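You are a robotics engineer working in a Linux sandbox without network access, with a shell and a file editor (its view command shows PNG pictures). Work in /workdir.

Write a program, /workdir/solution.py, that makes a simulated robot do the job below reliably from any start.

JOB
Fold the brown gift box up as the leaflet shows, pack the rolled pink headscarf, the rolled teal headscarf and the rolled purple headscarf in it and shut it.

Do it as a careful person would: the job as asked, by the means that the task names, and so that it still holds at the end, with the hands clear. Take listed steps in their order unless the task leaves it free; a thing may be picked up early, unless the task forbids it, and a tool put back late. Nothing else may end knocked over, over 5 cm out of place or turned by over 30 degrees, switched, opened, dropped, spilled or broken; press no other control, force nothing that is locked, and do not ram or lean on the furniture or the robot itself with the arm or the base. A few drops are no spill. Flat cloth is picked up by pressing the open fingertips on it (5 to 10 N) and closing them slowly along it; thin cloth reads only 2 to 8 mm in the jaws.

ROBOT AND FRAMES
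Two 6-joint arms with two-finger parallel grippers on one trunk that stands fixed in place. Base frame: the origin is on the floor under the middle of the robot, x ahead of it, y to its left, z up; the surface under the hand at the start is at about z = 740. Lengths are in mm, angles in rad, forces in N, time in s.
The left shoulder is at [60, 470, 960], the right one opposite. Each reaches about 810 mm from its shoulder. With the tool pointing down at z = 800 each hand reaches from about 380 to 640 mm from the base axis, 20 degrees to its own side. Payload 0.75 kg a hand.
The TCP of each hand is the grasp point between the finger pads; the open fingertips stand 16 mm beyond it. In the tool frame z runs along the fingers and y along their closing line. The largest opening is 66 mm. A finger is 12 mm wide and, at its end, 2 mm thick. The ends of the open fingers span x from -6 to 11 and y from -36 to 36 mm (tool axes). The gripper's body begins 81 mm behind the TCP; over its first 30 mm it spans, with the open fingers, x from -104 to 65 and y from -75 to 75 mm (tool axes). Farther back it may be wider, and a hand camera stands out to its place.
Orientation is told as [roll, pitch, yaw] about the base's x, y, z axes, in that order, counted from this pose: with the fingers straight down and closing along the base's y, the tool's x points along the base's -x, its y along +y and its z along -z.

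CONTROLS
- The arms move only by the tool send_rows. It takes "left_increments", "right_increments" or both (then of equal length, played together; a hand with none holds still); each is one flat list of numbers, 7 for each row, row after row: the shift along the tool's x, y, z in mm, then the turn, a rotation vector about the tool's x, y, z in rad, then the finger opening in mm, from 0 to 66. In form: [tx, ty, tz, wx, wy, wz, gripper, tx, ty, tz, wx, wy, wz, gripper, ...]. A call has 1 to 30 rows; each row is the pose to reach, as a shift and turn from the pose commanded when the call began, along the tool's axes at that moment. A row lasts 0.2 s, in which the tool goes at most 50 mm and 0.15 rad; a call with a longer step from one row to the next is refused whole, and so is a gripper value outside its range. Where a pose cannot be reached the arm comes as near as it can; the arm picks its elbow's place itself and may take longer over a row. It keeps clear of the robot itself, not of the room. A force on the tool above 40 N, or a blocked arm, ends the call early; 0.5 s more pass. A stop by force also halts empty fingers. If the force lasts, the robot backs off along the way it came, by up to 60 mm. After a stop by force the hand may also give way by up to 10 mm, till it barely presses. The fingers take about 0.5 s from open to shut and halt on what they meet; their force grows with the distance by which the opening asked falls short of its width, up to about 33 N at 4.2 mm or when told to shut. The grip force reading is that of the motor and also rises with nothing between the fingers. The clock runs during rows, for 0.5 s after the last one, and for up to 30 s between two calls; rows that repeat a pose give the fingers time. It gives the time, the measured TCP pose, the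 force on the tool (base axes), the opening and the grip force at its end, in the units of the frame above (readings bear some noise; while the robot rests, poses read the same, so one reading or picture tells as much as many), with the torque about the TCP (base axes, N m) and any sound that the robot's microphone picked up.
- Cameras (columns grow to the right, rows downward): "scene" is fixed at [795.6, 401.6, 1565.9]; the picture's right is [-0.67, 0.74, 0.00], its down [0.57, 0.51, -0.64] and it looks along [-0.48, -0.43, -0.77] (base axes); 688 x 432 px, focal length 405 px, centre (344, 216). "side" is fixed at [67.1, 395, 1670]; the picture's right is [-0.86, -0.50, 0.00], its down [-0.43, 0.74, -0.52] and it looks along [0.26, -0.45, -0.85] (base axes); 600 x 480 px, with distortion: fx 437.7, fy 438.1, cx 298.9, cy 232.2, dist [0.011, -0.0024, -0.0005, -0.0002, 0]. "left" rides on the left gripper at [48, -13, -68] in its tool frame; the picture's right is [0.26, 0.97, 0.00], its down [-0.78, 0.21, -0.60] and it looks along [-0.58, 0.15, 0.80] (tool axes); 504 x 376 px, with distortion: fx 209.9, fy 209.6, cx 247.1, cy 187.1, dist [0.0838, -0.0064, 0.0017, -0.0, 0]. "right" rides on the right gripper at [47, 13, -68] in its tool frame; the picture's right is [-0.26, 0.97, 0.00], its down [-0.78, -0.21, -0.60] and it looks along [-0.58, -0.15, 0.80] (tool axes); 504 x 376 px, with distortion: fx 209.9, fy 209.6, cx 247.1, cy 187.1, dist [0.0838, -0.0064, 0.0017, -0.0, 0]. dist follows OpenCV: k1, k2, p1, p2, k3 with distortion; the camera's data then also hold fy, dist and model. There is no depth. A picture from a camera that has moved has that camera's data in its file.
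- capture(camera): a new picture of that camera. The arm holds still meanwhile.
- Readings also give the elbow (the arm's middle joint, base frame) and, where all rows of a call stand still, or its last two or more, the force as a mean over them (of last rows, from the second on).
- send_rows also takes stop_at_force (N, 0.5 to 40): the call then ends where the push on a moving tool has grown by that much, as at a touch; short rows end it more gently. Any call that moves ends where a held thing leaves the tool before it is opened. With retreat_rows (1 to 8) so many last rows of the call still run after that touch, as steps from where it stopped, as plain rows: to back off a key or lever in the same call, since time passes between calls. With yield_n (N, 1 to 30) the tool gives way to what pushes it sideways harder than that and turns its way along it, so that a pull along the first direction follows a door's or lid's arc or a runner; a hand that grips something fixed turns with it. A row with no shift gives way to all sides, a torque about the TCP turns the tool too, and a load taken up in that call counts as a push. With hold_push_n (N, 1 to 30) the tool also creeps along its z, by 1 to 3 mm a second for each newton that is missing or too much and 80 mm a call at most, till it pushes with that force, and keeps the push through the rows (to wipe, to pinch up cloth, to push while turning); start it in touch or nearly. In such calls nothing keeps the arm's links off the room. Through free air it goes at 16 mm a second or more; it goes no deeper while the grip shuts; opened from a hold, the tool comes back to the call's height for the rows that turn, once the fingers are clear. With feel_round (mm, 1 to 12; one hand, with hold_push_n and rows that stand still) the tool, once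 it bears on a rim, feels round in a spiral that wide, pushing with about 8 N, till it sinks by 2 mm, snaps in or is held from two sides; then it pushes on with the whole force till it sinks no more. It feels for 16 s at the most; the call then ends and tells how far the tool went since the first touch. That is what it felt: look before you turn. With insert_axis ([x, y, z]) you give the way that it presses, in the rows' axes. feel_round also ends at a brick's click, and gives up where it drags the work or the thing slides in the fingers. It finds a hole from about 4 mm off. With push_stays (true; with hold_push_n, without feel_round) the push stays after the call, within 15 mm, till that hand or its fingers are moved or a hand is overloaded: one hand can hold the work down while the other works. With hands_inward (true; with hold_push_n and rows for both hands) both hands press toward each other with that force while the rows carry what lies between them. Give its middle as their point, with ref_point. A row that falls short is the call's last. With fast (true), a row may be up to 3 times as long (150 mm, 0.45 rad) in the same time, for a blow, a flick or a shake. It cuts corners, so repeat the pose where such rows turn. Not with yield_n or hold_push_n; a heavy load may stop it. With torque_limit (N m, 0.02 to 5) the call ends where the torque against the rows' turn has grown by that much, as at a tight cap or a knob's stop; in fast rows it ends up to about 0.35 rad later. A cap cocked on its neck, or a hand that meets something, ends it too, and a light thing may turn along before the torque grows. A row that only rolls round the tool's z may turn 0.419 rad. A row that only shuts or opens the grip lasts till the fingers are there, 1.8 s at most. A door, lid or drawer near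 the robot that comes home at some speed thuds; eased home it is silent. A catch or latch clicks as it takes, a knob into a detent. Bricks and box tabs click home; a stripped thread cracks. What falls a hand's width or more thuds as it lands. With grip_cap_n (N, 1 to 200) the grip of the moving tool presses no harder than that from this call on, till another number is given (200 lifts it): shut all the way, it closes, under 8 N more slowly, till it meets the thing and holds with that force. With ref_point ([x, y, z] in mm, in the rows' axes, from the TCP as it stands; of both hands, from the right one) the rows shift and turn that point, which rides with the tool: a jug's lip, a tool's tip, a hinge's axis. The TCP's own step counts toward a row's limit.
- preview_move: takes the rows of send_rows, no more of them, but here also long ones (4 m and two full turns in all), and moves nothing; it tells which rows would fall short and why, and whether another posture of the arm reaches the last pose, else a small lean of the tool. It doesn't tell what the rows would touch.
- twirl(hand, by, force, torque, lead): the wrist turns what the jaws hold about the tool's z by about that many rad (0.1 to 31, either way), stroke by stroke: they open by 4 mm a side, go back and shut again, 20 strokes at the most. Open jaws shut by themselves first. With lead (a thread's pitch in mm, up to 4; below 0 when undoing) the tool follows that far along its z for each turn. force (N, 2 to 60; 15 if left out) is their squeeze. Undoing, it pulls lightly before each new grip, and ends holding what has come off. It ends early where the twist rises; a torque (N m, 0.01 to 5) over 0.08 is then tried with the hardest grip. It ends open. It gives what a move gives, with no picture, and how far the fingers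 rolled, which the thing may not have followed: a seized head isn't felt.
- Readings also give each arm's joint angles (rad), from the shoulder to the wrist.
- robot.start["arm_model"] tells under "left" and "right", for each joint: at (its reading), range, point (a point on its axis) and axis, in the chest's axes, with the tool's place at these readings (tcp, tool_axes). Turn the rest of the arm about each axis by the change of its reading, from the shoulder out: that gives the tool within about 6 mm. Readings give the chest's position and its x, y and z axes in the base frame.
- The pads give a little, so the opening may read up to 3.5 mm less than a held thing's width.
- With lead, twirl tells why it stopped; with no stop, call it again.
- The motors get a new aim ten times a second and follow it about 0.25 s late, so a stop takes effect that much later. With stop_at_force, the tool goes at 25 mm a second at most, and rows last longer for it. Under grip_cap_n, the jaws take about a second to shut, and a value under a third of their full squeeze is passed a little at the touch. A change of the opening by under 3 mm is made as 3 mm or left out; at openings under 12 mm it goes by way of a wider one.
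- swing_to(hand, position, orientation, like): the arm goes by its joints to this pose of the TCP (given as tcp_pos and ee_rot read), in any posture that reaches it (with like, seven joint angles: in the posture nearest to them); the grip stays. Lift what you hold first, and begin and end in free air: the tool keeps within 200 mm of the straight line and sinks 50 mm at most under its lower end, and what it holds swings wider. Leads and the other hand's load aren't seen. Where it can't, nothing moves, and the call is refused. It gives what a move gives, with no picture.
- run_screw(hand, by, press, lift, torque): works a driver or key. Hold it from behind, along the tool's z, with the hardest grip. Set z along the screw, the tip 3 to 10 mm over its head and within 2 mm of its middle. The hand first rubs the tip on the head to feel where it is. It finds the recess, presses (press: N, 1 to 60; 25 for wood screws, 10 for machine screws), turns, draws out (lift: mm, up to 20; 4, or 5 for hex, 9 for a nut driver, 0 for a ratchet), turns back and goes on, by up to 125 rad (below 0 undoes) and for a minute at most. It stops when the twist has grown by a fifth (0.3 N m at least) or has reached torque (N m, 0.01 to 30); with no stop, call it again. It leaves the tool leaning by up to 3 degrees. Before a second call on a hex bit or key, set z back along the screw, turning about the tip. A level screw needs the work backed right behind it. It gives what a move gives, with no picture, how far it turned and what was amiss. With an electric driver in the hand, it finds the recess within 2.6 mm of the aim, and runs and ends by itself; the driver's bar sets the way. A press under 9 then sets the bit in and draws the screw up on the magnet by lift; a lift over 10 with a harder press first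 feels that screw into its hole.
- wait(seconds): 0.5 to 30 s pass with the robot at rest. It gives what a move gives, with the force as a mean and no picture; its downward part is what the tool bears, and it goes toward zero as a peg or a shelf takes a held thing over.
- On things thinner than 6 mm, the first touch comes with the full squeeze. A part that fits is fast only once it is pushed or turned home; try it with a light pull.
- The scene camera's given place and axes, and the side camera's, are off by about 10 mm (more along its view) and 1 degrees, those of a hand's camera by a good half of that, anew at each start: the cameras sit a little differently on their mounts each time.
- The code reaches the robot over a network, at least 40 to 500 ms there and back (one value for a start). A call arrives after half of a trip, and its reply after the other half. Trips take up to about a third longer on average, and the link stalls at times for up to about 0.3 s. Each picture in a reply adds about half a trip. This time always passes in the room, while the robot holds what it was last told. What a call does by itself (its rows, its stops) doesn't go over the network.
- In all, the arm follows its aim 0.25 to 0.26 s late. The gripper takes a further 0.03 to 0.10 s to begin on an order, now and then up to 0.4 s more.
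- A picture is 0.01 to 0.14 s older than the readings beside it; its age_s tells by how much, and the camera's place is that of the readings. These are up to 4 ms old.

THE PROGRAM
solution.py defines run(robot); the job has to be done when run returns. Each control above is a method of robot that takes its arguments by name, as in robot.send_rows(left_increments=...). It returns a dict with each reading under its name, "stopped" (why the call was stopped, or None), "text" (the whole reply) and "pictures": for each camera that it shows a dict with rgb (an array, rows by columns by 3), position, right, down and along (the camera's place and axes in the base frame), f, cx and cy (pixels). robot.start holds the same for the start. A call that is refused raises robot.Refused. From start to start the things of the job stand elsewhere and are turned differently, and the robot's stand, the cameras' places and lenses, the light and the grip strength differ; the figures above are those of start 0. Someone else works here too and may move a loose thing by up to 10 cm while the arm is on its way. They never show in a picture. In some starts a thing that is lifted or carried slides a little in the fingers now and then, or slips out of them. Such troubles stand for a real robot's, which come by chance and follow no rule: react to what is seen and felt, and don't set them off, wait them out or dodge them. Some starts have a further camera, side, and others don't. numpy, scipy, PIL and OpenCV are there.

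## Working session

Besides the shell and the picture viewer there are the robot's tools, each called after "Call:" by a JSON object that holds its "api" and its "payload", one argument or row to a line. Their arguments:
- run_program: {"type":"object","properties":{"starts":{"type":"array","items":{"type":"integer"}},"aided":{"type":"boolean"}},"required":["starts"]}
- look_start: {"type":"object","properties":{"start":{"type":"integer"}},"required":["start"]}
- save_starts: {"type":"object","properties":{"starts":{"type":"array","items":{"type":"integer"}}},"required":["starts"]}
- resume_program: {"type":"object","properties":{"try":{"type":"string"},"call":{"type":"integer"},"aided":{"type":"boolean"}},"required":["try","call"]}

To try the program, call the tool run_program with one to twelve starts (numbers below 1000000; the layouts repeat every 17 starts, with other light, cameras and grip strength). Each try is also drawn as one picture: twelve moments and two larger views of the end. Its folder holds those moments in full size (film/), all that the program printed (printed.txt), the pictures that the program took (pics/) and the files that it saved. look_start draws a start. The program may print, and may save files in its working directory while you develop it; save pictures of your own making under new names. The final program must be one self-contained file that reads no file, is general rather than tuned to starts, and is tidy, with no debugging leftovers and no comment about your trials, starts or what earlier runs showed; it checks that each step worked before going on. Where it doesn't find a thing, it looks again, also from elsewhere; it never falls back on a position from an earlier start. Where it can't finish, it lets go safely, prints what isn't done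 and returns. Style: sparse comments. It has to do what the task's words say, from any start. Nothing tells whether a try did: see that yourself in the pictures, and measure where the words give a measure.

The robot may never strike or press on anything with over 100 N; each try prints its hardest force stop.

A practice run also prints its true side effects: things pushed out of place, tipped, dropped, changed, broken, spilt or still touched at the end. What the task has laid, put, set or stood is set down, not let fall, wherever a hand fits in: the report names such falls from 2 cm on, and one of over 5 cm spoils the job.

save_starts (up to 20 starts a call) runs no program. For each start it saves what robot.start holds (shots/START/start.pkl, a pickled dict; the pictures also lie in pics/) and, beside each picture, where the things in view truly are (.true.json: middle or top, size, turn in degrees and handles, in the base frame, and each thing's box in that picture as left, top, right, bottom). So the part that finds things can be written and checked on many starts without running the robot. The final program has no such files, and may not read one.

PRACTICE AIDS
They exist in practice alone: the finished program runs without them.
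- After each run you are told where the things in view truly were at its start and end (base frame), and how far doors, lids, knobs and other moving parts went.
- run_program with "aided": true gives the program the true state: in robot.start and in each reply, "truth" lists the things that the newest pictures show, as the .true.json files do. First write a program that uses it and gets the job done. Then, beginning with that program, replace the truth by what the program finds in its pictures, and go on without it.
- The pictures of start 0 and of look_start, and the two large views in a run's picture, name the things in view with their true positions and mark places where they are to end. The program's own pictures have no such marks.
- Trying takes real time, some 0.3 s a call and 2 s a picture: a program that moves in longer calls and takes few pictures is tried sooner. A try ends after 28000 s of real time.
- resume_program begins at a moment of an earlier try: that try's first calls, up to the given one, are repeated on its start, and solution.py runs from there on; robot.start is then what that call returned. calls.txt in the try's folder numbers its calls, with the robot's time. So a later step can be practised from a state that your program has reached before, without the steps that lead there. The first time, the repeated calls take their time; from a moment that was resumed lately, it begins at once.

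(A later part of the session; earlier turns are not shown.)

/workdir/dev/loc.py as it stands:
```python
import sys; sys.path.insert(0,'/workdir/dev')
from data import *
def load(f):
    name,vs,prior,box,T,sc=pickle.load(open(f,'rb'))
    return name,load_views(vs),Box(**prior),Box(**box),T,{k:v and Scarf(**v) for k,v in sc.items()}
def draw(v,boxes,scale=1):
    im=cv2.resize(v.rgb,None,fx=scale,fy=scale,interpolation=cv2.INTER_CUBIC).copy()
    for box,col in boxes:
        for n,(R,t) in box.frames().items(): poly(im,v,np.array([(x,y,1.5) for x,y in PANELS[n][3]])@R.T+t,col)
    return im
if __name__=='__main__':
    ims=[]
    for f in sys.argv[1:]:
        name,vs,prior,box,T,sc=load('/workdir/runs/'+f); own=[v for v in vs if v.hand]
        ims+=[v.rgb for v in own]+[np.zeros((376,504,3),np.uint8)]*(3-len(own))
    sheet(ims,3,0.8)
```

```bash
cd /workdir; cat src/70_lid.py; cat src/80_pack.py
```

```text
# ---------------------------------------------------------------- the lid

POISED = 154


def on_card(box, name, x, y, R, finger=0, width=0.0):
    """The pose in which a fingertip touches a panel's outer face."""
    F, t = box.frames()[name]
    return backed(touch_pose(F @ vec(x, y, 0) + t, R, finger, width), box, name, width)[0]


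class Closer(Folder):
    def swung(self, angle):
        """The box with its lid turned by so much from flat: the back wall goes first."""
        back = min(max(0.6 * angle, angle - 9), 90)
        return self.box.copy(back=back, lid=angle - back)

    def lid_poses(self, lean, flip, angles):
        """One finger pushes the lid over; at the last the other one backs the back wall."""
        crease, poses = Crease(self.box, "back"), []
        widths = np.interp(angles, (100, 120, 147, POISED, 168, 183), (6, 66, 66, 52.5, 58.5, 64))
        for angle, width in zip(angles, widths):
            R = crease.axes(np.interp(angle, (30, 100, 140, POISED), (55, 48, 35, 33)), lean, flip)
            reach = np.interp(angle, (50, 95, 125, 140), (124, 110, 62, 48))
            poses.append(on_card(self.swung(angle), "lid", 0, 119.5 + reach, R, -flip, width))
        return poses, widths

    def lid_moves(self, angles):
        return [Move(self.left, *self.lid_poses(*how, angles), abs(how[0]) / 4, how) for how in product((0, 10, -10, -20), (1, -1))]

    def wing_poses(self, R, angles):
        poses = []
        for angle in angles:
            F, t = self.swung(angle).frames()["wing-"]
            turned = turn(self.box.way(rad(angle) * 0.45, 0, 0)) @ R
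            poses.append((F @ vec(-92 - 25, 210, CARD) + t - turned @ vec(TIP_X, 0, TIP_Z), turned))
        return poses

    def hoist(self, R):
        """Takes the lid up by its near wing, so far that fingers fit under it afterwards."""
        hand, poses = self.left, self.wing_poses(R, np.arange(0, 65, 4))
        self.go(hand, raised(poses[0], 40), 30)
        self.slide(hand, poses[0], step=8)
        self.settle(hand, within=1.5)
        self.follow(hand, poses[:1] * 4, 1)
        self.debug("gripped", hand)
        self.drive(hand, poses, chunk=5, limit=14)
        self.debug("hoisted", hand, None, ("scene",))
        self.unload(hand)
        self.follow(hand, poses[:6:-1])
        self.follow(hand, poses[7:8] * 3, 30)
        self.lift(hand, 50)

    def push_lid(self, how, top):
        hand, rest = self.left, self.rest("back")
        poses, widths = self.lid_poses(*how, np.linspace(rest - 3, top, int((top - rest) / 5) + 2))
        start = poses[0][0] + self.box.way(0, 46, 0), poses[0][1]
        self.go(hand, start, widths[0])
        self.slide(hand, poses[0], step=8)
        self.drive(hand, poses, widths, chunk=4, limit=18)
        return poses

    def plan_back(self):
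        swept = np.vstack([self.standing(box=self.swung(a)) for a in (0, 50, 80, 100)])
        holds = self.holds([((30 - y) / 15, (x, y)) for x in (0, 30) for y in (-10, 10, 30)], swept, [self.right])
        grips = []
        for lean, flip in product((10, 20, 28), (1, -1)):
            R = self.box.R @ aim((0, -np.sin(rad(lean)), -np.cos(rad(lean))), (0, flip, 0))
            grips.append(Move(self.left, self.wing_poses(R, (0, 30, 64)), 30, abs(lean - 20) / 5, R))
        score, grip, hold = self.pair(self.rate(grips, self.standing(family("back"))), holds)
        other, work, _ = self.pair(self.rate(self.lid_moves((20, 50, 100)), self.standing(family("back"))), [hold])
        return min(score, other), grip, work, hold

    def raise_back(self):
        score, grip, work, hold = self.plan_back()
        self.hold(hold, 16)
        self.debug(f"back {score:.0f} {grip.how[:, 2]} {work.how} {hold.how[0]} {hold.how[1][:, 2]}", hold.hand)
        if self.rest("back") < 12:
            self.hoist(grip.how)
            self.expect(hold.hand, back=21, lid=3)
            self.locate("lid")
            if self.rest("back") < 12:
                raise Failed("the lid stayed flat")
        poses = self.push_lid(work.how, 101)
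        self.debug("up", self.left, None, ("scene",))
        self.unload(self.left)
        self.follow(self.left, poses[::-1][:12])
        self.slide(self.left, (self.left.pose()[0] + self.box.way(0, 35, 0), self.left.pose()[1]), step=10)
        self.expect(hold.hand, back=36, lid=2)
        self.lift(hold.hand, 25)

    def backing_poses(self, lean, flip):
        """For a lid that is bent already: one finger stands the back wall up, and the other takes the lid along."""
        crease = Crease(self.box, "back")
        ways = [(u, 55, 66) for u in np.linspace(110, 2, 14)] + list(np.linspace((2, 55, 66), (2, 33, 52.5), 7)[1:])
        return [touch_pose(crease.at(u, 43, 0), crease.axes(roll, lean, flip), flip, w) for u, roll, w in ways], [w for *_, w in ways]

    def tuck_poses(self, box, lean, flip):
        """The shut fingers' back meets the flap's edge and goes with it to just behind the wall top."""
        R, tips = Crease(box, "front").axes(22, lean, flip), []
        for angle in range(min(int(box.angles["flap"]), 60), 120, 7):
            F, t = box.copy(flap=angle).frames()["flap"]
            _, y, z = (F @ vec(0, 292.5, 0) + t - box.at(0, 0, 0)) @ box.R
            tips.append((0, y + 3, max(z - 17, 57)))
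        tips = [tips[0] + vec(0, -22, 3)] + [tip for tip in tips if tip[1] < -55] + [(0, -53, 57)]
        return [touch_pose(box.at(*tip), R, -flip, 4.2) for tip in tips]

    def plan_close(self):
        swept = np.vstack([self.standing(family("front"), self.swung(a)) for a in (100, 125, 140)])
        around = self.standing(family("back") + family("front"))
        works = self.rate(self.lid_moves((45, 90, 130, 180, POISED)), around)
        holds = self.holds([(0, (0, -68.5))], swept, [self.right], width=0, height=52, leans=(48,))
        score, work, hold = self.pair(works, holds)
        tucks = [Move(self.right, self.tuck_poses(self.swung(POISED), *how), 0, abs(how[0]) / 4, how)
                 for how in product((0, 10, -10), (1, -1))]
        other, _, tuck = self.pair([work], self.rate(tucks, around))
        return min(score, other), work, hold, tuck

    def nudge(self, hand, way, step=8):
        p, R = hand.pose()
        self.slide(hand, (p + self.box.way(*way), R), step=step)

    def bring_over(self, how):
        """Takes the lid over until its wings are in the box and hook the back wall up."""
        hand = self.left
        if self.box.angles["lid"] < 25:
            self.push_lid(how, 100)
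            poses, widths = self.lid_poses(*how, [*range(105, 145, 5), 144, 148, 151, POISED])
        else:
            poses, widths = self.backing_poses(*how)
            self.go(hand, poses[0], widths[0])
        self.drive(hand, poses, widths, chunk=4, limit=20)
        if np.linalg.norm(hand.force) > 13:
            hand.load = 0.4 * hand.load
            self.follow(hand, [hand.pose(hand.goal)] * 2, push=np.zeros(3))
        self.debug(f"over {np.linalg.norm(hand.pose()[0] - poses[-1][0] - self.right.drift()):.1f}", hand)
        if np.linalg.norm(hand.pose()[0] - poses[-1][0] - self.right.drift()) > 8 or np.linalg.norm(hand.force) > 18:
            raise Failed("the lid doesn't come over")

    def bear_down(self, poses, widths):
        """The left hand adds force only downward, so as not to shove the box along. Tells whether the lid gave way."""
        hand, push = self.left, 0.0
        for i in range(len(poses) + 6):
            i = min(i, len(poses) - 1)
            self.follow(hand, [poses[i]] * 2, widths[i], push=-UP * push)
            lag = hand.pose()[0][2] - poses[i][0][2]
            if hand.force[2] > 22 or i == len(poses) - 1 and lag < 1:
                break
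            push = np.clip(push + min(0.5 * lag, 4), 0, 26)
        return hand.pose()[0][2] - poses[-1][0][2] < 2.5

    def tucked(self):
        return self.rest("back") > 170 or self.rest("back") > 160 and self.box.angles["flap"] > 74

    def tuck(self, how, lowering):
        """The right hand bends the flap in, and the left one bears the lid down until the flap is behind the wall."""
        left, right = self.hands
        if not 144 < self.rest("back") < 165:
            raise Failed("the lid isn't where it should be")
        poses = self.tuck_poses(self.box, *how)
        self.go(right, poses[0], 0)
        self.settle(right, within=2)
        if not self.drive(right, poses[1:], chunk=3, limit=14):
            raise Failed("the flap doesn't bend")
        self.debug("bent", right)
        self.expect(left)
        if not self.bear_down(*lowering) and right.force @ self.box.way(0, -1, 0) < 7.5:
            # The lid doesn't bear on the finger, so the flap's edge stands on the wall top.
            self.debug(f"stuck L{left.force} m{self.miss(left):.1f}", right)
            self.follow(left, lowering[0][:1] * 2, lowering[1][0], push=np.zeros(3))
            self.expect(left)
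            p, R = right.pose(right.goal)
            self.drive(right, [(p + self.box.way(0, y, 0), R) for y in (2, 4, 6)], chunk=3, limit=14)
            self.debug("bent more", right)
            self.bear_down(*lowering)
        self.debug(f"lowered L{left.force} m{self.miss(left):.1f}", right)
        self.unload(right)
        self.nudge(right, (0, -10, 1), 2)
        self.play({left: [(left.goal, left.grip)]}, {left: -UP * 3})
        self.nudge(right, (0, -50, 30), 10)
        self.box = self.swung(168).copy(flap=92)
        self.locate("lid")
        if not self.tucked():
            raise Failed("the flap stayed outside")

    def close(self):
        left, right = self.hands
        score, work, hold, tuck = self.plan_close()
        self.hold(hold, 20)
        self.debug(f"close {score:.0f} {work.how} {hold.how[1][:, 0]} {tuck.how}", right)
        self.bring_over(work.how)
        self.expect(right)
        lowering, pressing = (self.lid_poses(*work.how, angles) for angles in ((157, 161, 165, 168), (172, 176, 180)))
        self.box = self.swung(max(POISED, self.rest("back")))
        self.lift(right, 4)
        self.nudge(right, (0, -50, 10), 10)
        left.holding, left.anchor = np.zeros(3), left.tip()
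        self.locate("lid")
        if not self.tucked():
            self.tuck(tuck.how, lowering)
        self.bear_down(*pressing)
        self.debug(f"pressed m{self.miss(left):.1f}", left, None, ("scene", "right"))
        self.lift(left, 30)
        self.nudge(left, (0, 60, 30))
        # Until the lid is seen to stay shut, the hands keep clear of where it would spring to.
        self.seen, self.box = self.box.copy(back=89, lid=91, flap=88).angles, self.box.copy(back=50, lid=52, flap=50)


# ---------------------------------------------------------------- the scarves

SLOTS = -51.0, 51.0, 0.0


def grasp_pose(scarf, lean, roll, flip, floor=0.0):
    """Jaws across a roll; the wrist lies along it by lean and across it by roll."""
    across, along, _ = rot_z(scarf.yaw).T
    lean, roll = rad(lean), rad(roll)
    back = np.cos(lean) * (np.cos(roll) * UP + np.sin(roll) * across) + np.sin(lean) * along
    R = aim(-back, cross((np.cos(roll) * across - np.sin(roll) * UP) * flip, -back))
    tips = 3.5 + 5 * abs(np.sin(lean)) + 31 * abs(np.sin(roll))
    return scarf.middle + UP * floor + R @ (-TIP_X, 0, (Scarf.HEIGHT / 2 - tips) / back[2] - TIP_Z), R


def hover(pose):
    """Over a grasp, where the hand camera has the whole roll in view."""
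    return pose[0] + 105 * UP + 20 * pose[1][:, 0] - 35 * pose[1][:, 2] * (1, 1, 0), pose[1]


class Packer(Closer):
    def in_box(self, scarf):
        """A roll's points in the box's own frame."""
        return (scarf.points() - self.box.at(0, 0, 0)) @ self.box.R

    def floor(self, scarf):
        return CARD * (np.linalg.norm(self.box.points() - scarf.middle, axis=1).min() < 16)

    def inside(self, name):
        return bool(self.scarves.get(name)) and (np.abs(self.in_box(self.scarves[name]).mean(0)[:2]) < (90, 65)).all()

    def packed(self, name):
        if not self.inside(name):
            return False
        x, y, _ = self.in_box(self.scarves[name]).T
        return np.abs(x).max() < 85 and -56 < y.min() and y.max() < 70

    def seek(self, name):
        """Looks for a roll over both halves of the table, in the box and with the fixed cameras; then closer, where its colour shows."""
        self.scarves[name] = None
        for look in [partial(self.overview, h) for h in self.hands] + [self.top_views, self.fixed_views]:
            views = look()
            scarf = find_scarf(views, name)
            if not scarf and (point := glimpse(views, name)) is not None:
                scarf = self.close_look(point, name)
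            if scarf:
                self.scarves[name] = scarf
                return
            self.park(*self.hands)
        raise Failed(f"the {name} headscarf is not in sight")

    def close_look(self, point, name):
        hand = self.left if point[1] > 0 else self.right
        for way in rad(np.array([0, -90, 90, 180])) * hand.side:
            choices = [look_pose(hand, point, slanted(way, rad(tilt)), -rot_z(way)[:, 0], distance)
                       for distance in (310, 250) for tilt in (10, 0, 22, -12)]
            if scarf := find_scarf([v for v in [self.look(hand, choices)] if v], name):
                return scarf

    def top_views(self):
        point = self.box.at(0, 5, 15)
        for hand in (self.right, self.left):
            way = self.box.yaw - hand.side * np.pi / 2
            choices = [look_pose(hand, point, slanted(way, rad(tilt)), -rot_z(way)[:, 0], distance)
                       for tilt in (8, 16, 26) for distance in (260, 300)]
            if view := self.look(hand, choices):
                return [view]
        return []

    def plan_carry(self, name, targets):
        """The best grasp that takes a roll to one of the targets (cost, roll as it is to lie)."""
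        scarf, options = self.scarves[name], []
        others = [s.points() for n, s in self.scarves.items() if s and n != name]
        avoid = np.vstack([p[p[:, 2] > TABLE + 9] for p in [self.box.points()] + others])
        floor, snug = self.floor(scarf), lambda gap: 12 + gap
        width, card = (48, snug) if self.inside(name) else (56, card_room)
        for hand, *how in product(self.hands, (0, 12, -12, 24, -24, 36, -36), (0, 7, -7, 14, -14), (1, -1)):
            take = grasp_pose(scarf, *how, floor)
            options.append(Move(hand, [hover(take), take], width, abs(how[0]) / 8 + abs(how[1]) / 2.5, how))
        best = -99, None, None
        for take in self.rate(options, avoid, card)[:40]:
            if worth(take.room) - take.cost < best[0]:
                break
            puts = []
            for (cost, target), half in product(targets, (0, np.pi)):
                put = grasp_pose(Scarf(target.x, target.y, target.yaw + half), *take.how, self.floor(target) + 1)
                puts.append(Move(take.hand, [raised(put, 80), put], 44, cost, target))
            for put in self.rate(puts, avoid, snug)[:1]:
                if (score := worth(min(take.room, put.room)) - take.cost - put.cost) > best[0]:
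                    best = score, take, put
        if not best[1]:
            raise Failed(f"no grasp for the {name} headscarf")
        return best

    def carry(self, name, targets):
        for _ in range(5):
            if not self.scarves.get(name):
                self.seek(name)
            known, (_, take, put) = self.scarves[name], self.plan_carry(name, targets)
            hand = take.hand
            self.make_room(take)
            self.go(hand, take.poses[0], 66)
            self.play({hand: [(hand.goal, 66)] * 2})
            seen = self.scarves[name] = find_scarf([self.picture(hand)], name)
            if seen and np.linalg.norm(seen.middle - known.middle) < 12 and abs(wrap(seen.yaw - known.yaw, np.pi)) < 0.2:
                break
        else:
            raise Failed(f"the {name} headscarf keeps moving")
        seen.yaw = known.yaw + wrap(seen.yaw - known.yaw, np.pi)
        pose = grasp_pose(seen, *take.how, self.floor(seen))
        self.slide(hand, raised(pose, 32), 48 if self.inside(name) else 58 if self.floor(seen) else 64, step=15)
        self.settle(hand, within=2)
        self.still_there(hand, name)
        self.slide(hand, pose, step=6)
        self.follow(hand, [pose] * 6, 0, grip_cap_n=14)
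        self.debug(f"grasp {name} {hand.name} {take.how}", hand)
        self.scarves[name], hand.laden = None, True
        try:
            self.slide(hand, raised(pose, 8), step=4)
            self.still_held(hand)
            self.slide(hand, raised(pose, 40), step=10)
            self.make_room(put)
            self.lay(hand, put.poses[1])
        except Failed:
            self.still_held(hand)
            self.slide(hand, raised(hand.pose(), 30), step=10)
            self.lay(hand, raised(pose, 1))
            raise
        self.scarves[name] = put.how
        self.scarves[name] = find_scarf([v for v in [self.look(hand, [hover(put.poses[1])], 8)] if v], name)

    def lay(self, hand, pose):
        self.still_held(hand)
        self.go(hand, raised(pose, 80))
        self.still_held(hand)
        self.debug("carried", hand)
        self.settle(hand, within=3, tries=2)
        self.slide(hand, raised(pose, 30), step=12)
        self.settle(hand, within=2)
        self.still_held(hand)
        self.slide(hand, pose, step=5)
        self.debug("put", hand)
        self.follow(hand, [pose] * 3, 46.5, grip_cap_n=200)
        hand.laden = False
        self.slide(hand, raised(pose, 80), step=10)

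    def still_there(self, hand, name):
        view, points = self.picture(hand), self.scarves[name].at(Scarf.SKIN[np.abs(Scarf.SKIN[:, 1]) > 20] * (0.6, 0.8, 0) + 20 * UP)
        points = points[view.clear(view.project(points))]
        if len(points) > 5 and view.seen(view.colour(HUES[name]), points).mean() < 0.15:
            self.scarves[name] = None
            raise Failed(f"the {name} headscarf has moved")
        self.debug(f"there {len(points)} {view.seen(view.colour(HUES[name]), points).mean():.2f}")

    def still_held(self, hand):
        if hand.width < 25 or not hand.laden:
            hand.laden = False
            self.play({hand: [(hand.goal, max(hand.width, 44))] * 2}, grip_cap_n=200)
            raise Failed("the headscarf is not in the fingers")

    def set_aside(self, name, taken):
        """Lays a roll on the nearest bare piece of table that is well clear of the given points."""
        scarf, spots = self.scarves[name], []
        taken = np.vstack([taken, self.box.points()] + [s.points() for n, s in self.scarves.items() if s and n != name])
        near = cKDTree(taken[:, :2])
        for x, y, yaw in product(range(300, 541, 30), range(-520, 521, 20), (0, np.pi / 2)):
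            spot = Scarf(x, y, yaw)
            points = spot.points()
            if (near.query(points[:, :2])[0].min() > 45 and self.leaflet_gap(points) > 70
                    and self.on_table(spot.at(Scarf.SKIN * (2, 1.4, 0)))):
                spots.append((np.linalg.norm(spot.middle - scarf.middle) / 40 + abs(x - 390) / 60, spot))
        self.carry(name, sorted(spots, key=lambda s: s[0])[:12])

    def pack(self, name):
        if not self.scarves.get(name):
            self.seek(name)
        if self.packed(name):
            return
        others = [self.in_box(s)[:, 0].mean() for n, s in self.scarves.items() if n != name and self.inside(n)]
        free = [x for x in SLOTS if all(abs(x - other) > 27 for other in others)] or [0.0]
        targets = [(6 * (x == 0), Scarf(*self.box.at(x, 5, 0)[:2], self.box.yaw)) for x in free]
        try:
            self.plan_carry(name, targets)
        except Failed:
            self.set_aside(name, self.scarves[name].points())
        self.carry(name, targets)
        self.look_inside()

    def look_inside(self):
        views = self.top_views()
        for name, known in self.scarves.items():
            seen = find_scarf(views, name)
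            if seen or known and np.linalg.norm(self.in_box(known).mean(0)) < 90:
                self.scarves[name] = seen

    def shut(self):
        """Rolls that have slid forward would be under the flap, so they are laid right first."""
        if self.rest("back") < 125:
            if self.setbacks:
                self.look_inside()
            for name in [*HUES] * 2:
                self.attempt(f"laying the {name} headscarf right", partial(self.pack, name))
            if not all(map(self.inside, HUES)):
                raise Failed("a headscarf is not in the box")
        self.close()
```

```bash
cd /workdir; cat src/48_fit.py; cat dev/t_shut.py; cat build.sh; cat dev/final.py
```

```text
# ---------------------------------------------------------------- the half-folded box in pictures

def edge_points(outline, step=6):
    """Points all round a panel, and the way its edge runs at each."""
    corners = np.array([(x, y, CARD / 2) for x, y in outline])
    sides = [(a, b, int(np.linalg.norm(b - a) / step) + 1) for a, b in zip(corners, np.roll(corners, -1, 0))]
    return np.array([(a + (b - a) * (i + 0.5) / n, unit(b - a)) for a, b, n in sides for i in range(n)])


def fences(outline):
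    """A panel as seven half-planes."""
    corners = np.array(outline)
    normals = unit(np.roll(corners, -1, 0) - corners)[:, ::-1] * (1, -1)
    normals *= np.sign(((corners - corners.mean(0)) * normals).sum(1))[:, None]
    return np.resize(np.c_[normals, (normals * corners).sum(1)], (7, 3))


PANEL_EDGES = [edge_points(panel[3]) for panel in PANELS.values()]
EDGE_POINTS, EDGE_WAYS = np.vstack(PANEL_EDGES).transpose(1, 0, 2)
EDGE_OWNERS = np.repeat(np.arange(len(PANELS)), [len(e) for e in PANEL_EDGES])
EDGE_SPANS = [np.flatnonzero(EDGE_OWNERS == i) for i in range(len(PANELS))]
FENCES = np.array([fences(panel[3]) for panel in PANELS.values()])


def stacked(box):
    return [np.array(part) for part in zip(*box.frames().values())]


def placed(F, t, owners, points):
    return np.einsum("nij,nj->ni", F[owners], points) + t[owners]


def first_hit(F, t, eye, points):
    """How far from the eye the ray through each point first meets card."""
    start, rays = np.einsum("pji,pj->pi", F, eye - t)[:, None], unit(points - eye) @ F
    depth = (CARD / 2 - start[..., 2]) / (rays[..., 2] + 1e-9)
    where = start[..., :2] + depth[..., None] * rays[..., :2]
    inside = (where @ FENCES[..., :2].transpose(0, 2, 1) < FENCES[:, None, :, 2] + 0.5).all(2)
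    return np.where(inside & (depth > 0), depth, np.inf).min(0)


class Sight:
    """One picture of the box, to compare guesses of its place and folds with."""

    def __init__(self, view):
        self.view, self.shade = view, np.log(view.light + 10)
        card = view.card()
        self.card = np.clip(view.tint.real / CARD_TINT.real, 0, 1)
        known = (view.hidden == 0) & ((card > 0) | (np.abs(view.tint) < 0.15))
        self.votes = cv2.resize(((2 * card - 1) * known).astype(np.float32), None, fx=0.25, fy=0.25, interpolation=cv2.INTER_AREA)

    def cover(self, points):
        """How much more card than table a guess covers, given its edge points."""
        uv = np.round(self.view.project(points) - 1.5).clip(-3e4, 3e4).astype(np.int32)
        ahead = (points - self.view.p) @ self.view.R[:, 2] > 6
        mask = np.zeros(self.votes.shape, np.uint8)
        for own in EDGE_SPANS:
            if ahead[own].sum() > 2:
                cv2.fillPoly(mask, [uv[own][ahead[own]]], 1, shift=2)
        return float((self.votes * mask).sum())

    def edges(self, F, t, chosen, reach):
        """The edges in sight: panel, place on it, normal in the picture, and where and how plainly each is seen."""
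        view, owners = self.view, EDGE_OWNERS[chosen]
        P, way = placed(F, t, owners, EDGE_POINTS[chosen]), placed(F, 0 * t, owners, EDGE_WAYS[chosen])
        across, own = unit(np.cross(P - view.p, way)), np.linalg.norm(P - view.p, axis=1)
        here, a, b = first_hit(F, t, view.p, np.vstack([P, P + 2.5 * across, P - 2.5 * across])).reshape(3, -1)
        across[a < b] *= -1
        P = P + across * CARD / 2 * np.abs((across * F[owners, :, 2]).sum(1, keepdims=True))
        uv = view.project(P)
        run = view.project(P + way) - uv
        n = unit(run)[:, ::-1] * (1, -1)
        n *= np.sign(((view.project(P + across) - uv) * n).sum(1))[:, None]
        ok = (here > own - 4) & (np.maximum(a, b) > own + 8) & view.clear(uv + 2 * n) & view.clear(uv - 2 * n)
        owners, P, uv, n, free = owners[ok], P[ok], uv[ok], n[ok], np.isinf(np.maximum(a, b))[ok]
        steps = np.arange(-reach - 0.5, reach + 0.6, 0.5)
        line = uv[:, None] + steps[:, None] * n[:, None]
        drop = lambda image, by: sample(image, line - by * n[:, None]) - sample(image, line + by * n[:, None])
        strength = np.where(free[:, None], drop(self.card, 1.5) / 0.6, np.abs(drop(self.shade, 1)) / 0.2)
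        off, height = peak(strength * view.clear(line), steps)
        local = np.einsum("nji,nj->ni", F[owners], P - t[owners])
        weight = np.clip(np.linalg.norm(run[ok], axis=1), 0, 1) * np.where(free, 1, 0.6)
        return owners, local, n, uv + off[:, None] * n, np.clip(height, 0, 1), weight

    def score(self, box, names=()):
        F, t = stacked(box)
        score = self.cover(placed(F, t, EDGE_OWNERS, EDGE_POINTS))
        if names:
            *_, height, weight = self.edges(F, t, np.isin(EDGE_OWNERS, [list(PANELS).index(n) for n in names]), 1)
            score += 4 * weight @ (height - 0.4)
        return score


def find_place(sights, box, span):
    """The place within span of a guess in which the box covers most card."""
    F, t = stacked(Box(0, 0, 0, box.angles))
    points, place = placed(F, t, EDGE_OWNERS, EDGE_POINTS), vec(box.x, box.y, box.yaw)
    score = lambda p: sum(s.cover(points @ rot_z(p[2]).T + (p[0], p[1], 0)) for s in sights)
    steps = np.array(list(product((0, -1, 1), repeat=3))) / (1, 1, 160)
    while span > 1:
        best = max(place + span * steps, key=score)
        span, place = span / (2 if (best == place).all() else 1), best
    return Box(*place, box.angles)


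def find_fold(sights, box, name, expected):
    """Tries one crease at all its angles."""
    names = family(name)
    length = np.abs((np.vstack([PANEL_POINTS[n] for n in names])[:, :2] - PANELS[name][1]) @ PANELS[name][2]).max()

    def score(angle):
        guess = box.copy(**{name: angle})
        sunk = TABLE - 4 - guess.points(names)[:, 2].min()
        return sum(s.score(guess, names) for s in sights) - 0.15 * abs(angle - expected) - 20 * max(sunk, 0)

    least = -60 if "ear" in name else -12 if name == "lid" else 0
    step = np.degrees(3 / min(length, 70))
    return box.copy(**{name: max([box.angles[name], *np.arange(least, 93 if name in ("back", "front") else 112, step)], key=score)})


def find_bend(sights, box, name, child):
    """Tries a wall and the panel beyond it at all their angles together."""
    guesses = [box.copy(**{name: a, child: b}) for a in range(0, 91, 9) for b in range(-9, 100, 9)]
    return max([box] + guesses, key=lambda guess: sum(s.score(guess) for s in sights))


def trim_box(sights, box, frozen, reaches=(5, 3, 2)):
    """Fits place and folds to the edges; each camera may be turned a little."""
    names = [n for n in list(PANELS)[1:] if n not in frozen]
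    spread = np.r_[8, 8, 0.08, [0.3 if abs(box.angles[n]) < 2 else 4 for n in names], [0.003] * 3 * len(sights)]
    moved = lambda x: Box(box.x + x[0], box.y + x[1], box.yaw + x[2], box.angles | {n: box.angles[n] + a for n, a in zip(names, x[3:])})
    x = np.zeros(len(spread))
    for reach in reaches:
        seen = [s.edges(*stacked(moved(x)), slice(None), reach) for s in sights]
        weight = np.concatenate([0.3 * weight * (height > 0.45) for *_, height, weight in seen])

        def error(x):
            F, t = stacked(moved(x))
            return np.concatenate([((s.view.project(placed(F, t, owners, local), R=turn(r) @ s.view.R) - uv) * n).sum(1)
                                   for s, (owners, local, n, uv, *_), r in zip(sights, seen, x[3 + len(names):].reshape(-1, 3))])

        off = error(x)
        J, change = np.stack([(error(x + e) - off) * 100 for e in np.diag(spread / 100)], 1), np.zeros(len(x))
        for _ in range(8):
            w = weight / (1 + ((off + J @ change) / (reach / 3)) ** 2)
            change = -np.linalg.solve((J.T * w) @ J + np.eye(len(x)), (J.T * w) @ off + x / spread)
        x = x + change * spread
    return moved(x), w.sum() / max(sum(0.3 * s[-1].sum() for s in seen), 10)


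def find_box(views, guesses, names, known):
    """The box as the pictures show it, and the share of its edges that they bear out."""
    sights, found = [Sight(v) for v in views], []
    for guess, folds_first in product(guesses, (False, True)):
        box = guess.copy(**known)
        if not folds_first:
            box = trim_box(sights, find_place(sights, box, 8), known)[0]
        for pair in (("back", "lid"), ("front", "top")):
            if folds_first and pair[0] in names and pair[1] not in known:
                box = find_bend(sights, box, *pair)
        for name in names:
            tucked = PANELS[name][0] == "lid" and box.angles["back"] + box.angles["lid"] > (172 if name == "flap" else 140)
            if name not in known and not tucked:
                box = find_fold(sights, box, name, guess.angles[name])
        box, share = trim_box(sights, find_place(sights, box, 8) if folds_first else box, known)
        found.append((sum(s.score(box, PANELS) for s in sights), box, share))
    return max(found, key=lambda f: f[0])[1:]
import sys,glob,builtins; sys.path.insert(0,'/workdir/dev')
from loc import *
import multiprocessing as mp
print=builtins.print
def one(f):
    name,vs,prior,box,T,sc=load(f)
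    if name!='lid' or box.angles['back']+box.angles['lid']<140: return None
    seen=prior.copy(back=89,lid=91,flap=88) if prior.angles['back']==50 else prior
    got,share=find_box(vs,[prior,seen],family('back'),LOCKED)
    a=got.angles; b=box.angles
    return f"{f.split('runs/')[1]} {len(vs)}v prior {prior.angles['back']+prior.angles['lid']:.0f} true {b['back']:.0f}+{b['lid']:.0f}={b['back']+b['lid']:.0f} got {a['back']:.0f}+{a['lid']:.0f}={a['back']+a['lid']:.0f} flap {a['flap']:.0f}/{b['flap']:.0f} sh {share:.2f} dy {got.y-box.y:.1f}"
fs=[f for p in sys.argv[1:] for f in sorted(glob.glob(f'/workdir/runs/{p}/loc1*.pkl'))]
with mp.Pool(2) as P:
    for o in P.imap(one,fs):
        if o: print(o,flush=True)
#!/bin/bash
cd /workdir; cat src/*.py "$@" > solution.py; python3 -m py_compile solution.py
import glob,re,ast,sys
s=''.join(open(f).read() for f in sorted(glob.glob('/workdir/src/*.py')))
s=re.sub(r'(?m)^ *self\.(debug|trouble|located|confirmed)\(.*\n','',s)
s=re.sub(r'(?m)^ *self\.views = .*\n','',s)
s=re.sub(r'(?m)\n^    def (trouble|located|confirmed)\(.*\n        pass\n','',s)
# names that only the debug lines used
for fn in [n for n in ast.walk(ast.parse(s)) if isinstance(n,ast.FunctionDef)][::-1]:
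    loads={n.id for n in ast.walk(fn) if isinstance(n,ast.Name) and isinstance(n.ctx,ast.Load)}
    stores={(n.id,n.lineno) for n in ast.walk(fn) if isinstance(n,ast.Name) and isinstance(n.ctx,ast.Store) and n.id not in loads and n.id!='_'}
    L=s.split('\n')
    for name,line in stores:
        if name=='score': L[line-1]=L[line-1].replace('score, ','_, ',1)
        else: print('unused',name,line,L[line-1].strip()[:100])
    s='\n'.join(L)
open(sys.argv[1] if len(sys.argv)>1 else '/workdir/solution.py','w').write(s)
compile(s,'solution','exec'); print(s.count('\n'),'lines')
```

```bash
cd /workdir; ls runs | tail -40; ls runs/*/loc1*.pkl | wc -l; head -c 600 solution.py; time python3 dev/t_shut.py '071*' '070*' '069*' '060*' 2>&1 | tail -60
```

```text
057_start29
058_start37
058_start38
058_start41
058_start42
059_start38
060_start44
060_start47
060_start49
060_start50
060_start51
060_start52
061_start56
061_start57
061_start60
061_start62
061_start63
061_start65
062_start56
062_start65
063_start56
064_start65
065_start65
066_start65
067_start66
067_start68
067_start73
067_start74
067_start77
067_start80
068_start67
068_start69
068_start70
068_start76
068_start79
068_start82
069_start74
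069_start82
070_start74
071_start74
225
"""Folds a mailer box from its flat blank, packs three rolled scarves in it and shuts it."""
import re
from dataclasses import dataclass
from functools import partial
from itertools import product
from typing import Callable

import cv2
import numpy as np
from scipy.ndimage import binary_closing, map_coordinates
from scipy.optimize import least_squares
from scipy.spatial import cKDTree
from scipy.spatial.transform import Rotation

TABLE = 740.0
UP = np.array([0.0, 0.0, 1.0])
rad = np.radians


class Failed(Exception):
    pass


# ---------------------------------------------------------------071_start74/loc1478.pkl 2v prior 154 true 90+54=144 got 91+53=144 flap 49/47 sh 0.56 dy 1.1
071_start74/loc1511.pkl 2v prior 168 true 88+95=183 got 87+94=181 flap 92/84 sh 0.56 dy 0.9
071_start74/loc1532.pkl 3v prior 102 true 88+95=183 got 81+93=173 flap 88/84 sh 0.59 dy -1.3
071_start74/loc1554.pkl 2v prior 173 true 88+94=182 got 89+91=180 flap 88/86 sh 0.55 dy 0.7
071_start74/loc1573.pkl 3v prior 102 true 88+94=182 got 80+93=173 flap 88/86 sh 0.60 dy -2.4
071_start74/loc1597.pkl 2v prior 173 true 88+94=182 got 88+93=181 flap 88/86 sh 0.55 dy 1.1
071_start74/loc1617.pkl 3v prior 102 true 88+94=182 got 81+93=174 flap 88/86 sh 0.57 dy -1.1
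071_start74/loc1640.pkl 2v prior 174 true 87+94=181 got 88+92=180 flap 88/86 sh 0.56 dy 0.7
071_start74/loc1660.pkl 3v prior 102 true 87+94=181 got 81+93=174 flap 88/86 sh 0.58 dy -1.5
071_start74/loc1684.pkl 2v prior 174 true 87+94=181 got 88+92=180 flap 88/86 sh 0.55 dy 0.7
071_start74/loc1703.pkl 3v prior 102 true 87+94=181 got 87+91=178 flap 88/86 sh 0.65 dy -0.2
070_start74/loc1246.pkl 2v prior 154 true 90+63=153 got 91+62=153 flap 43/42 sh 0.58 dy 1.0
070_start74/loc1265.pkl 2v prior 168 true 87+90=177 got 88+88=175 flap 91/89 sh 0.55 dy 0.7
070_start74/loc1286.pkl 3v prior 102 true 87+93=181 got 87+91=177 flap 88/86 sh 0.64 dy -0.2
069_start74/loc1278.pkl 2v prior 154 true 90+65=156 got 90+64=155 flap 42/42 sh 0.65 dy 1.0
069_start74/loc1312.pkl 2v prior 168 true 88+95=183 got 89+92=181 flap 92/85 sh 0.52 dy 0.1
069_start74/loc1331.pkl 3v prior 102 true 88+95=183 got 80+93=173 flap 88/84 sh 0.60 dy -1.5
069_start74/loc1355.pkl 2v prior 173 true 88+95=183 got 87+92=179 flap 88/84 sh 0.54 dy 1.2
069_start74/loc1374.pkl 3v prior 102 true 88+95=183 got 86+91=177 flap 50/84 sh 0.62 dy -1.1
069_start82/loc1282.pkl 2v prior 154 true 90+60=150 got 90+60=150 flap 41/42 sh 0.52 dy 0.9
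069_start82/loc1305.pkl 2v prior 168 true 87+86=173 got 86+87=173 flap 91/91 sh 0.55 dy 0.9
069_start82/loc1326.pkl 3v prior 102 true 87+91=179 got 87+90=177 flap 50/88 sh 0.63 dy 1.4
060_start44/loc1127.pkl 2v prior 154 true 90+63=153 got 91+62=153 flap 47/48 sh 0.61 dy 1.3
060_start44/loc1147.pkl 2v prior 168 true 87+87=174 got 87+86=173 flap 89/91 sh 0.57 dy 0.2
060_start44/loc1167.pkl 3v prior 102 true 87+94=181 got 87+89=176 flap 88/86 sh 0.63 dy -1.0
060_start47/loc1159.pkl 2v prior 154 true 90+63=154 got 91+63=153 flap 42/42 sh 0.61 dy -0.3
060_start47/loc1181.pkl 2v prior 168 true 87+94=181 got 87+91=179 flap 92/86 sh 0.55 dy -0.6
060_start47/loc1200.pkl 3v prior 102 true 88+95=182 got 87+89=176 flap 50/85 sh 0.62 dy -1.0
060_start49/loc1104.pkl 2v prior 154 true 90+64=154 got 91+63=154 flap 44/44 sh 0.59 dy 1.5
060_start49/loc1129.pkl 2v prior 168 true 88+95=183 got 87+90=176 flap 92/84 sh 0.52 dy 1.7
060_start49/loc1148.pkl 3v prior 102 true 88+95=183 got 87+90=176 flap 50/84 sh 0.63 dy 0.1
060_start50/loc1354.pkl 2v prior 154 true 90+63=154 got 91+63=153 flap 40/42 sh 0.59 dy 1.9
060_start50/loc1376.pkl 2v prior 168 true 87+90=177 got 87+89=175 flap 92/89 sh 0.57 dy 1.0
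060_start50/loc1397.pkl 3v prior 102 true 87+94=181 got 87+89=176 flap 50/86 sh 0.62 dy -0.3
060_start51/loc1254.pkl 2v prior 154 true 90+64=154 got 91+63=153 flap 44/42 sh 0.61 dy 0.4
060_start51/loc1278.pkl 2v prior 168 true 88+95=182 got 86+92=178 flap 92/85 sh 0.54 dy 1.2
060_start51/loc1297.pkl 3v prior 102 true 88+95=182 got 87+89=176 flap 88/85 sh 0.64 dy -0.1
060_start52/loc1017.pkl 2v prior 168 true 90+72=163 got 90+73=163 flap 84/95 sh 0.61 dy 0.6
060_start52/loc1062.pkl 2v prior 154 true 90+63=153 got 89+65=154 flap 54/56 sh 0.58 dy 1.3
060_start52/loc1085.pkl 2v prior 168 true 88+95=183 got 87+91=178 flap 92/83 sh 0.52 dy 1.2
060_start52/loc1105.pkl 3v prior 102 true 88+95=183 got 87+89=176 flap 48/83 sh 0.61 dy -0.3
real	1m4.027s
user	2m3.851s
sys	0m0.326s
```

```bash
cd /workdir; grep -n "locked\|setbacks" src/*.py; sed -n 1,400p src/55_look.py
```

```text
src/50_moves.py:33:        self.box, self.leaflet, self.scarves, self.setbacks = None, None, {}, 0
src/50_moves.py:131:        """The moves that the arms can make, best first, and somewhat shuffled after setbacks.
src/50_moves.py:136:        rated, chance = [], np.random.default_rng(self.setbacks)
src/50_moves.py:138:            move.cost += chance.uniform(-2, 3) * (self.setbacks > 1)
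src/55_look.py:25:        self.greys, self.stands, self.table, self.seen, self.locked = {}, {}, None, {}, False
src/55_look.py:125:        return LOCKED if self.locked else {}
src/55_look.py:143:                self.locked = self.clicks > 1 and box.angles["front"] > 78
src/55_look.py:152:                names, self.clicks = list(PANELS)[1:], 2 * self.locked
src/80_pack.py:201:            if self.setbacks:
src/90_job.py:43:                 lambda: self.locked, (-70, 70, -290, 50), 2),
src/90_job.py:136:            self.setbacks = attempt


# ---------------------------------------------------------------- looking

def look_pose(hand, point, sight, side, distance, pitch=0.3):
    """The tool pose that shows a point just above the fingers, with the camera on the given side of them."""
    R = aim(sight, side) @ rot_y(pitch)
    return point - unit(sight) * distance - R @ hand.eye, R


def slanted(way, tilt):
    """Downward, but tilted towards a compass way."""
    return rot_z(way)[:, 0] * np.sin(tilt) - UP * np.cos(tilt)


GAUGE_POSTURES = ((60, -1.7, 0.1, 230), (0, -0.6, 0.3, 210), (40, 0.4, -0.1, 250), (-30, 1.4, 0.35, 200), (60, 2.2, 0.1, 230),
                  (60, 0.9, 0.1, 220), (80, -0.1, 0.3, 230), (60, -1.1, 0, 240), (80, 1.8, 0.3, 210))
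LOCKED = {"front": 89.5, "top": 81, "inner": 98, "side+": 89.3, "side-": 89.3, "front ear+": 89.6, "front ear-": 89.6}


class Looker(Mover):
    def __init__(self, robot):
        super().__init__(robot)
        self.fixed = [name for name in robot.start["pictures"] if name not in ("left", "right")]
        self.greys, self.stands, self.table, self.seen, self.locked = {}, {}, None, {}, False
        self.alarm = np.zeros(3), 0.0

    def on_table(self, points):
        return sample(self.table.astype(np.uint8), (points - PLAN[0, 0])[:, 1::-1] / CELL, 0).all()

    def picture(self, camera):
        hand = camera if isinstance(camera, Hand) else None
        name = hand.name if hand else camera
        view = View(self.robot.capture(camera=name)["pictures"][name], hand, self.greys.get(name))
        view.p, view.R = self.stands.get(name, (view.p, view.R))
        return view

    def look(self, hand, choices, clearance=20):
        """A picture from the first of some poses that is safe to reach, or None."""
        things, other = self.things(), self.other(hand)
        for pose in choices:
            q = hand.solve(*pose)
            if q is None or ease(q) < 3:
                continue
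            shape = Shape(hand, q, 66)
            if min(room_gap(shape, self.leaflet), shape.gap(things)) < clearance:
                continue
            if shape.gap_to_arm(self.shape(other)) < clearance + 15:
                if other.holding is not None:
                    continue
                self.park(other)
            self.go(hand, pose, 66)
            self.play({hand: [(q, 66)] * 2})
            return self.picture(hand)

    def fixed_views(self):
        return [self.picture(name) for name in self.fixed]

    def overview(self, hand):
        """Pictures of this hand's half of the table, from high up."""
        views = []
        for x, y, z, ahead, inward in ((300, 150, 1000, 0.15, 0.15), (330, 330, 1010, 0.5, 0.1), (330, 340, 1000, -0.25, 0)):
            R = aim((ahead, -inward * hand.side, -1), (-1, 0, 0))
            views.append(self.look(hand, [(vec(x, y * hand.side, z), R)]))
        return [v for v in views if v]

    def gauge_views(self, hand):
        """Pictures of the flat blank with the wrist in many postures."""
        views = []
        tries = sorted(product((0, 30, 60), (0, -30, 30, -60, 60, -100, -140), (0, 50, 100, 150)), key=np.linalg.norm)
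        for y, yaw, tilt, height in GAUGE_POSTURES:
            side = rot_z(hand.side * (yaw - 1)) @ vec(-1, 0, 0)
            sight = unit(-UP + side * (tilt - 0.3) + vec(0, -0.25 * hand.side, 0))
            point = self.box.at(0, 50 + hand.side * y, 0)
            poses = (look_pose(hand, point + (dx, dy * hand.side, 0), sight, side, (height + dz) / -sight[2]) for dz, dx, dy in tries)
            if len(views) < 6 and (view := self.look(hand, poses, 40)):
                views.append(view)
        return views

    def survey(self):
        """Finds the things on the table, and how the arms' readings are off."""
        self.park(*sorted(self.hands, key=lambda h: -h.pose()[0][1] * h.side))
        fixed, views = self.fixed_views(), []
        for hand in self.hands:
            own = self.overview(hand)
            if not hand.mount:
                fit_eye(hand, own)
            self.greys[hand.name] = np.median([v.grey.real for v in own]) + 1j * np.median([v.grey.imag for v in own])
            views += own
        self.box, self.leaflet = find_blank(views + fixed), find_leaflet(views + fixed)
        if not self.box:
            raise Failed("the blank is not in sight")
        for hand in self.hands:
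            views += self.gauge_views(hand)
            self.park(hand)
        for view in views:
            line_up(view, self.box)
        for _ in range(2):
            self.box, good, misfit = calibrate(self.hands, views, self.box)
        self.debug(f"calib {misfit}")
        if min(sum(v.hand is h for v in good) for h in self.hands) < 5 or len(good) < 0.8 * len(misfit):
            raise Failed("the hand cameras don't agree on the blank")
        fixed = self.fixed_views()
        for name, view in zip(self.fixed, fixed):
            line_up(view, self.box)
            self.stands[name] = view.p, view.R
        self.leaflet = find_leaflet(views)
        self.scarves = {name: find_scarf(views + fixed, name) for name in HUES}
        self.table = find_table(views, self.things()[:-1])
        self.views = views + fixed

    def box_views(self, name):
        """Pictures of a panel from both ends of the box, by the hands that are free."""
        point, views = 0.75 * self.box.points([name]).mean(0) + 0.25 * self.box.at(0, 0, 0), []
        free = [h for h in self.hands if h.holding is None]
        for hand, turned in zip(free * 2, (0, 0 if len(free) > 1 else 1, 1)):
            choices = []
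            for tilt, distance, swing in sorted(product((35, 22, 48, 10), (270, 320, 230), (0, -25, 25)), key=lambda c: abs(c[0] - 35) + abs(c[1] - 270) / 4 + abs(c[2])):
                way = self.box.yaw + hand.side * rad((-20 if turned else -90) + swing)
                choices.append(look_pose(hand, point, slanted(way, rad(tilt)), -rot_z(way)[:, 0], distance, 0.36))
            views.append(self.look(hand, choices))
        return [v for v in views if v]

    def known(self):
        return LOCKED if self.locked else {}

    def locate(self, name):
        """Finds the box anew; where it isn't about as expected, both hands stand off and search for it."""
        names = [] if name == "base" else family("back" if name == "lid" else name)
        names += ["front ear+", "front ear-"] * (name in ("top", "front"))
        guesses = [self.box, self.box.copy(**self.seen)]
        for attempt in range(3):
            views, known = self.box_views(name), self.known()
            if name == "front" and self.clicks > 1:
                known = {n: a for n, a in LOCKED.items() if n != "front"}
            box, share = find_box(views, guesses, names, known)
            if share < 0.55:
                box, share = find_box(views, [box], names, known)
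            self.located(name, views, box, share)
            held = any(hand.holding is not None for hand in self.hands)
            if share > 0.5 - 0.05 * attempt - 0.08 * held:
                self.box, self.seen = box, box.angles
                self.locked = self.clicks > 1 and box.angles["front"] > 78
                return self.spot_scarves(views)
            if held:
                raise Failed("the box isn't as it should be")
            self.park(*self.hands)
            sights = [Sight(v) for v in self.fixed_views() + self.overview(self.left) + self.overview(self.right)]
            self.box = max((find_place(sights, guess, 64) for guess in guesses), key=lambda b: sum(s.score(b) for s in sights))
            guesses = [self.box, self.box.copy(**self.seen)]
            if attempt:
                names, self.clicks = list(PANELS)[1:], 2 * self.locked
        raise Failed("the box is not in sight")

    def located(self, name, views, box, share):
        pass

    def spot_scarves(self, views):
        for name, known in self.scarves.items():
            seen = find_scarf(views, name)
            if seen and (not known or np.linalg.norm(seen.middle - known.middle) > 20):
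                self.scarves[name] = seen

    def confirm(self, hand):
        """Makes sure, just before a hand touches the box, that it hasn't been moved."""
        if self.other(hand).holding is not None:
            return
        self.play({hand: [(hand.goal, hand.grip)]})
        sight = Sight(self.picture(hand))
        box = find_place([sight], self.box, 32)
        gain = (sight.score(box) - sight.score(self.box)) / np.abs(sight.votes).sum()
        self.confirmed(sight.view, box, gain)
        place, (last, doubt) = self.box.at(0, 0, 0), self.alarm
        # An alarm that the search did not bear out has to be outdone.
        if gain > 0.035 + doubt * (np.linalg.norm(place - last) < 10):
            self.alarm = place, gain
            raise Failed("the box has moved")

    def confirmed(self, view, box, gain):
        pass
```

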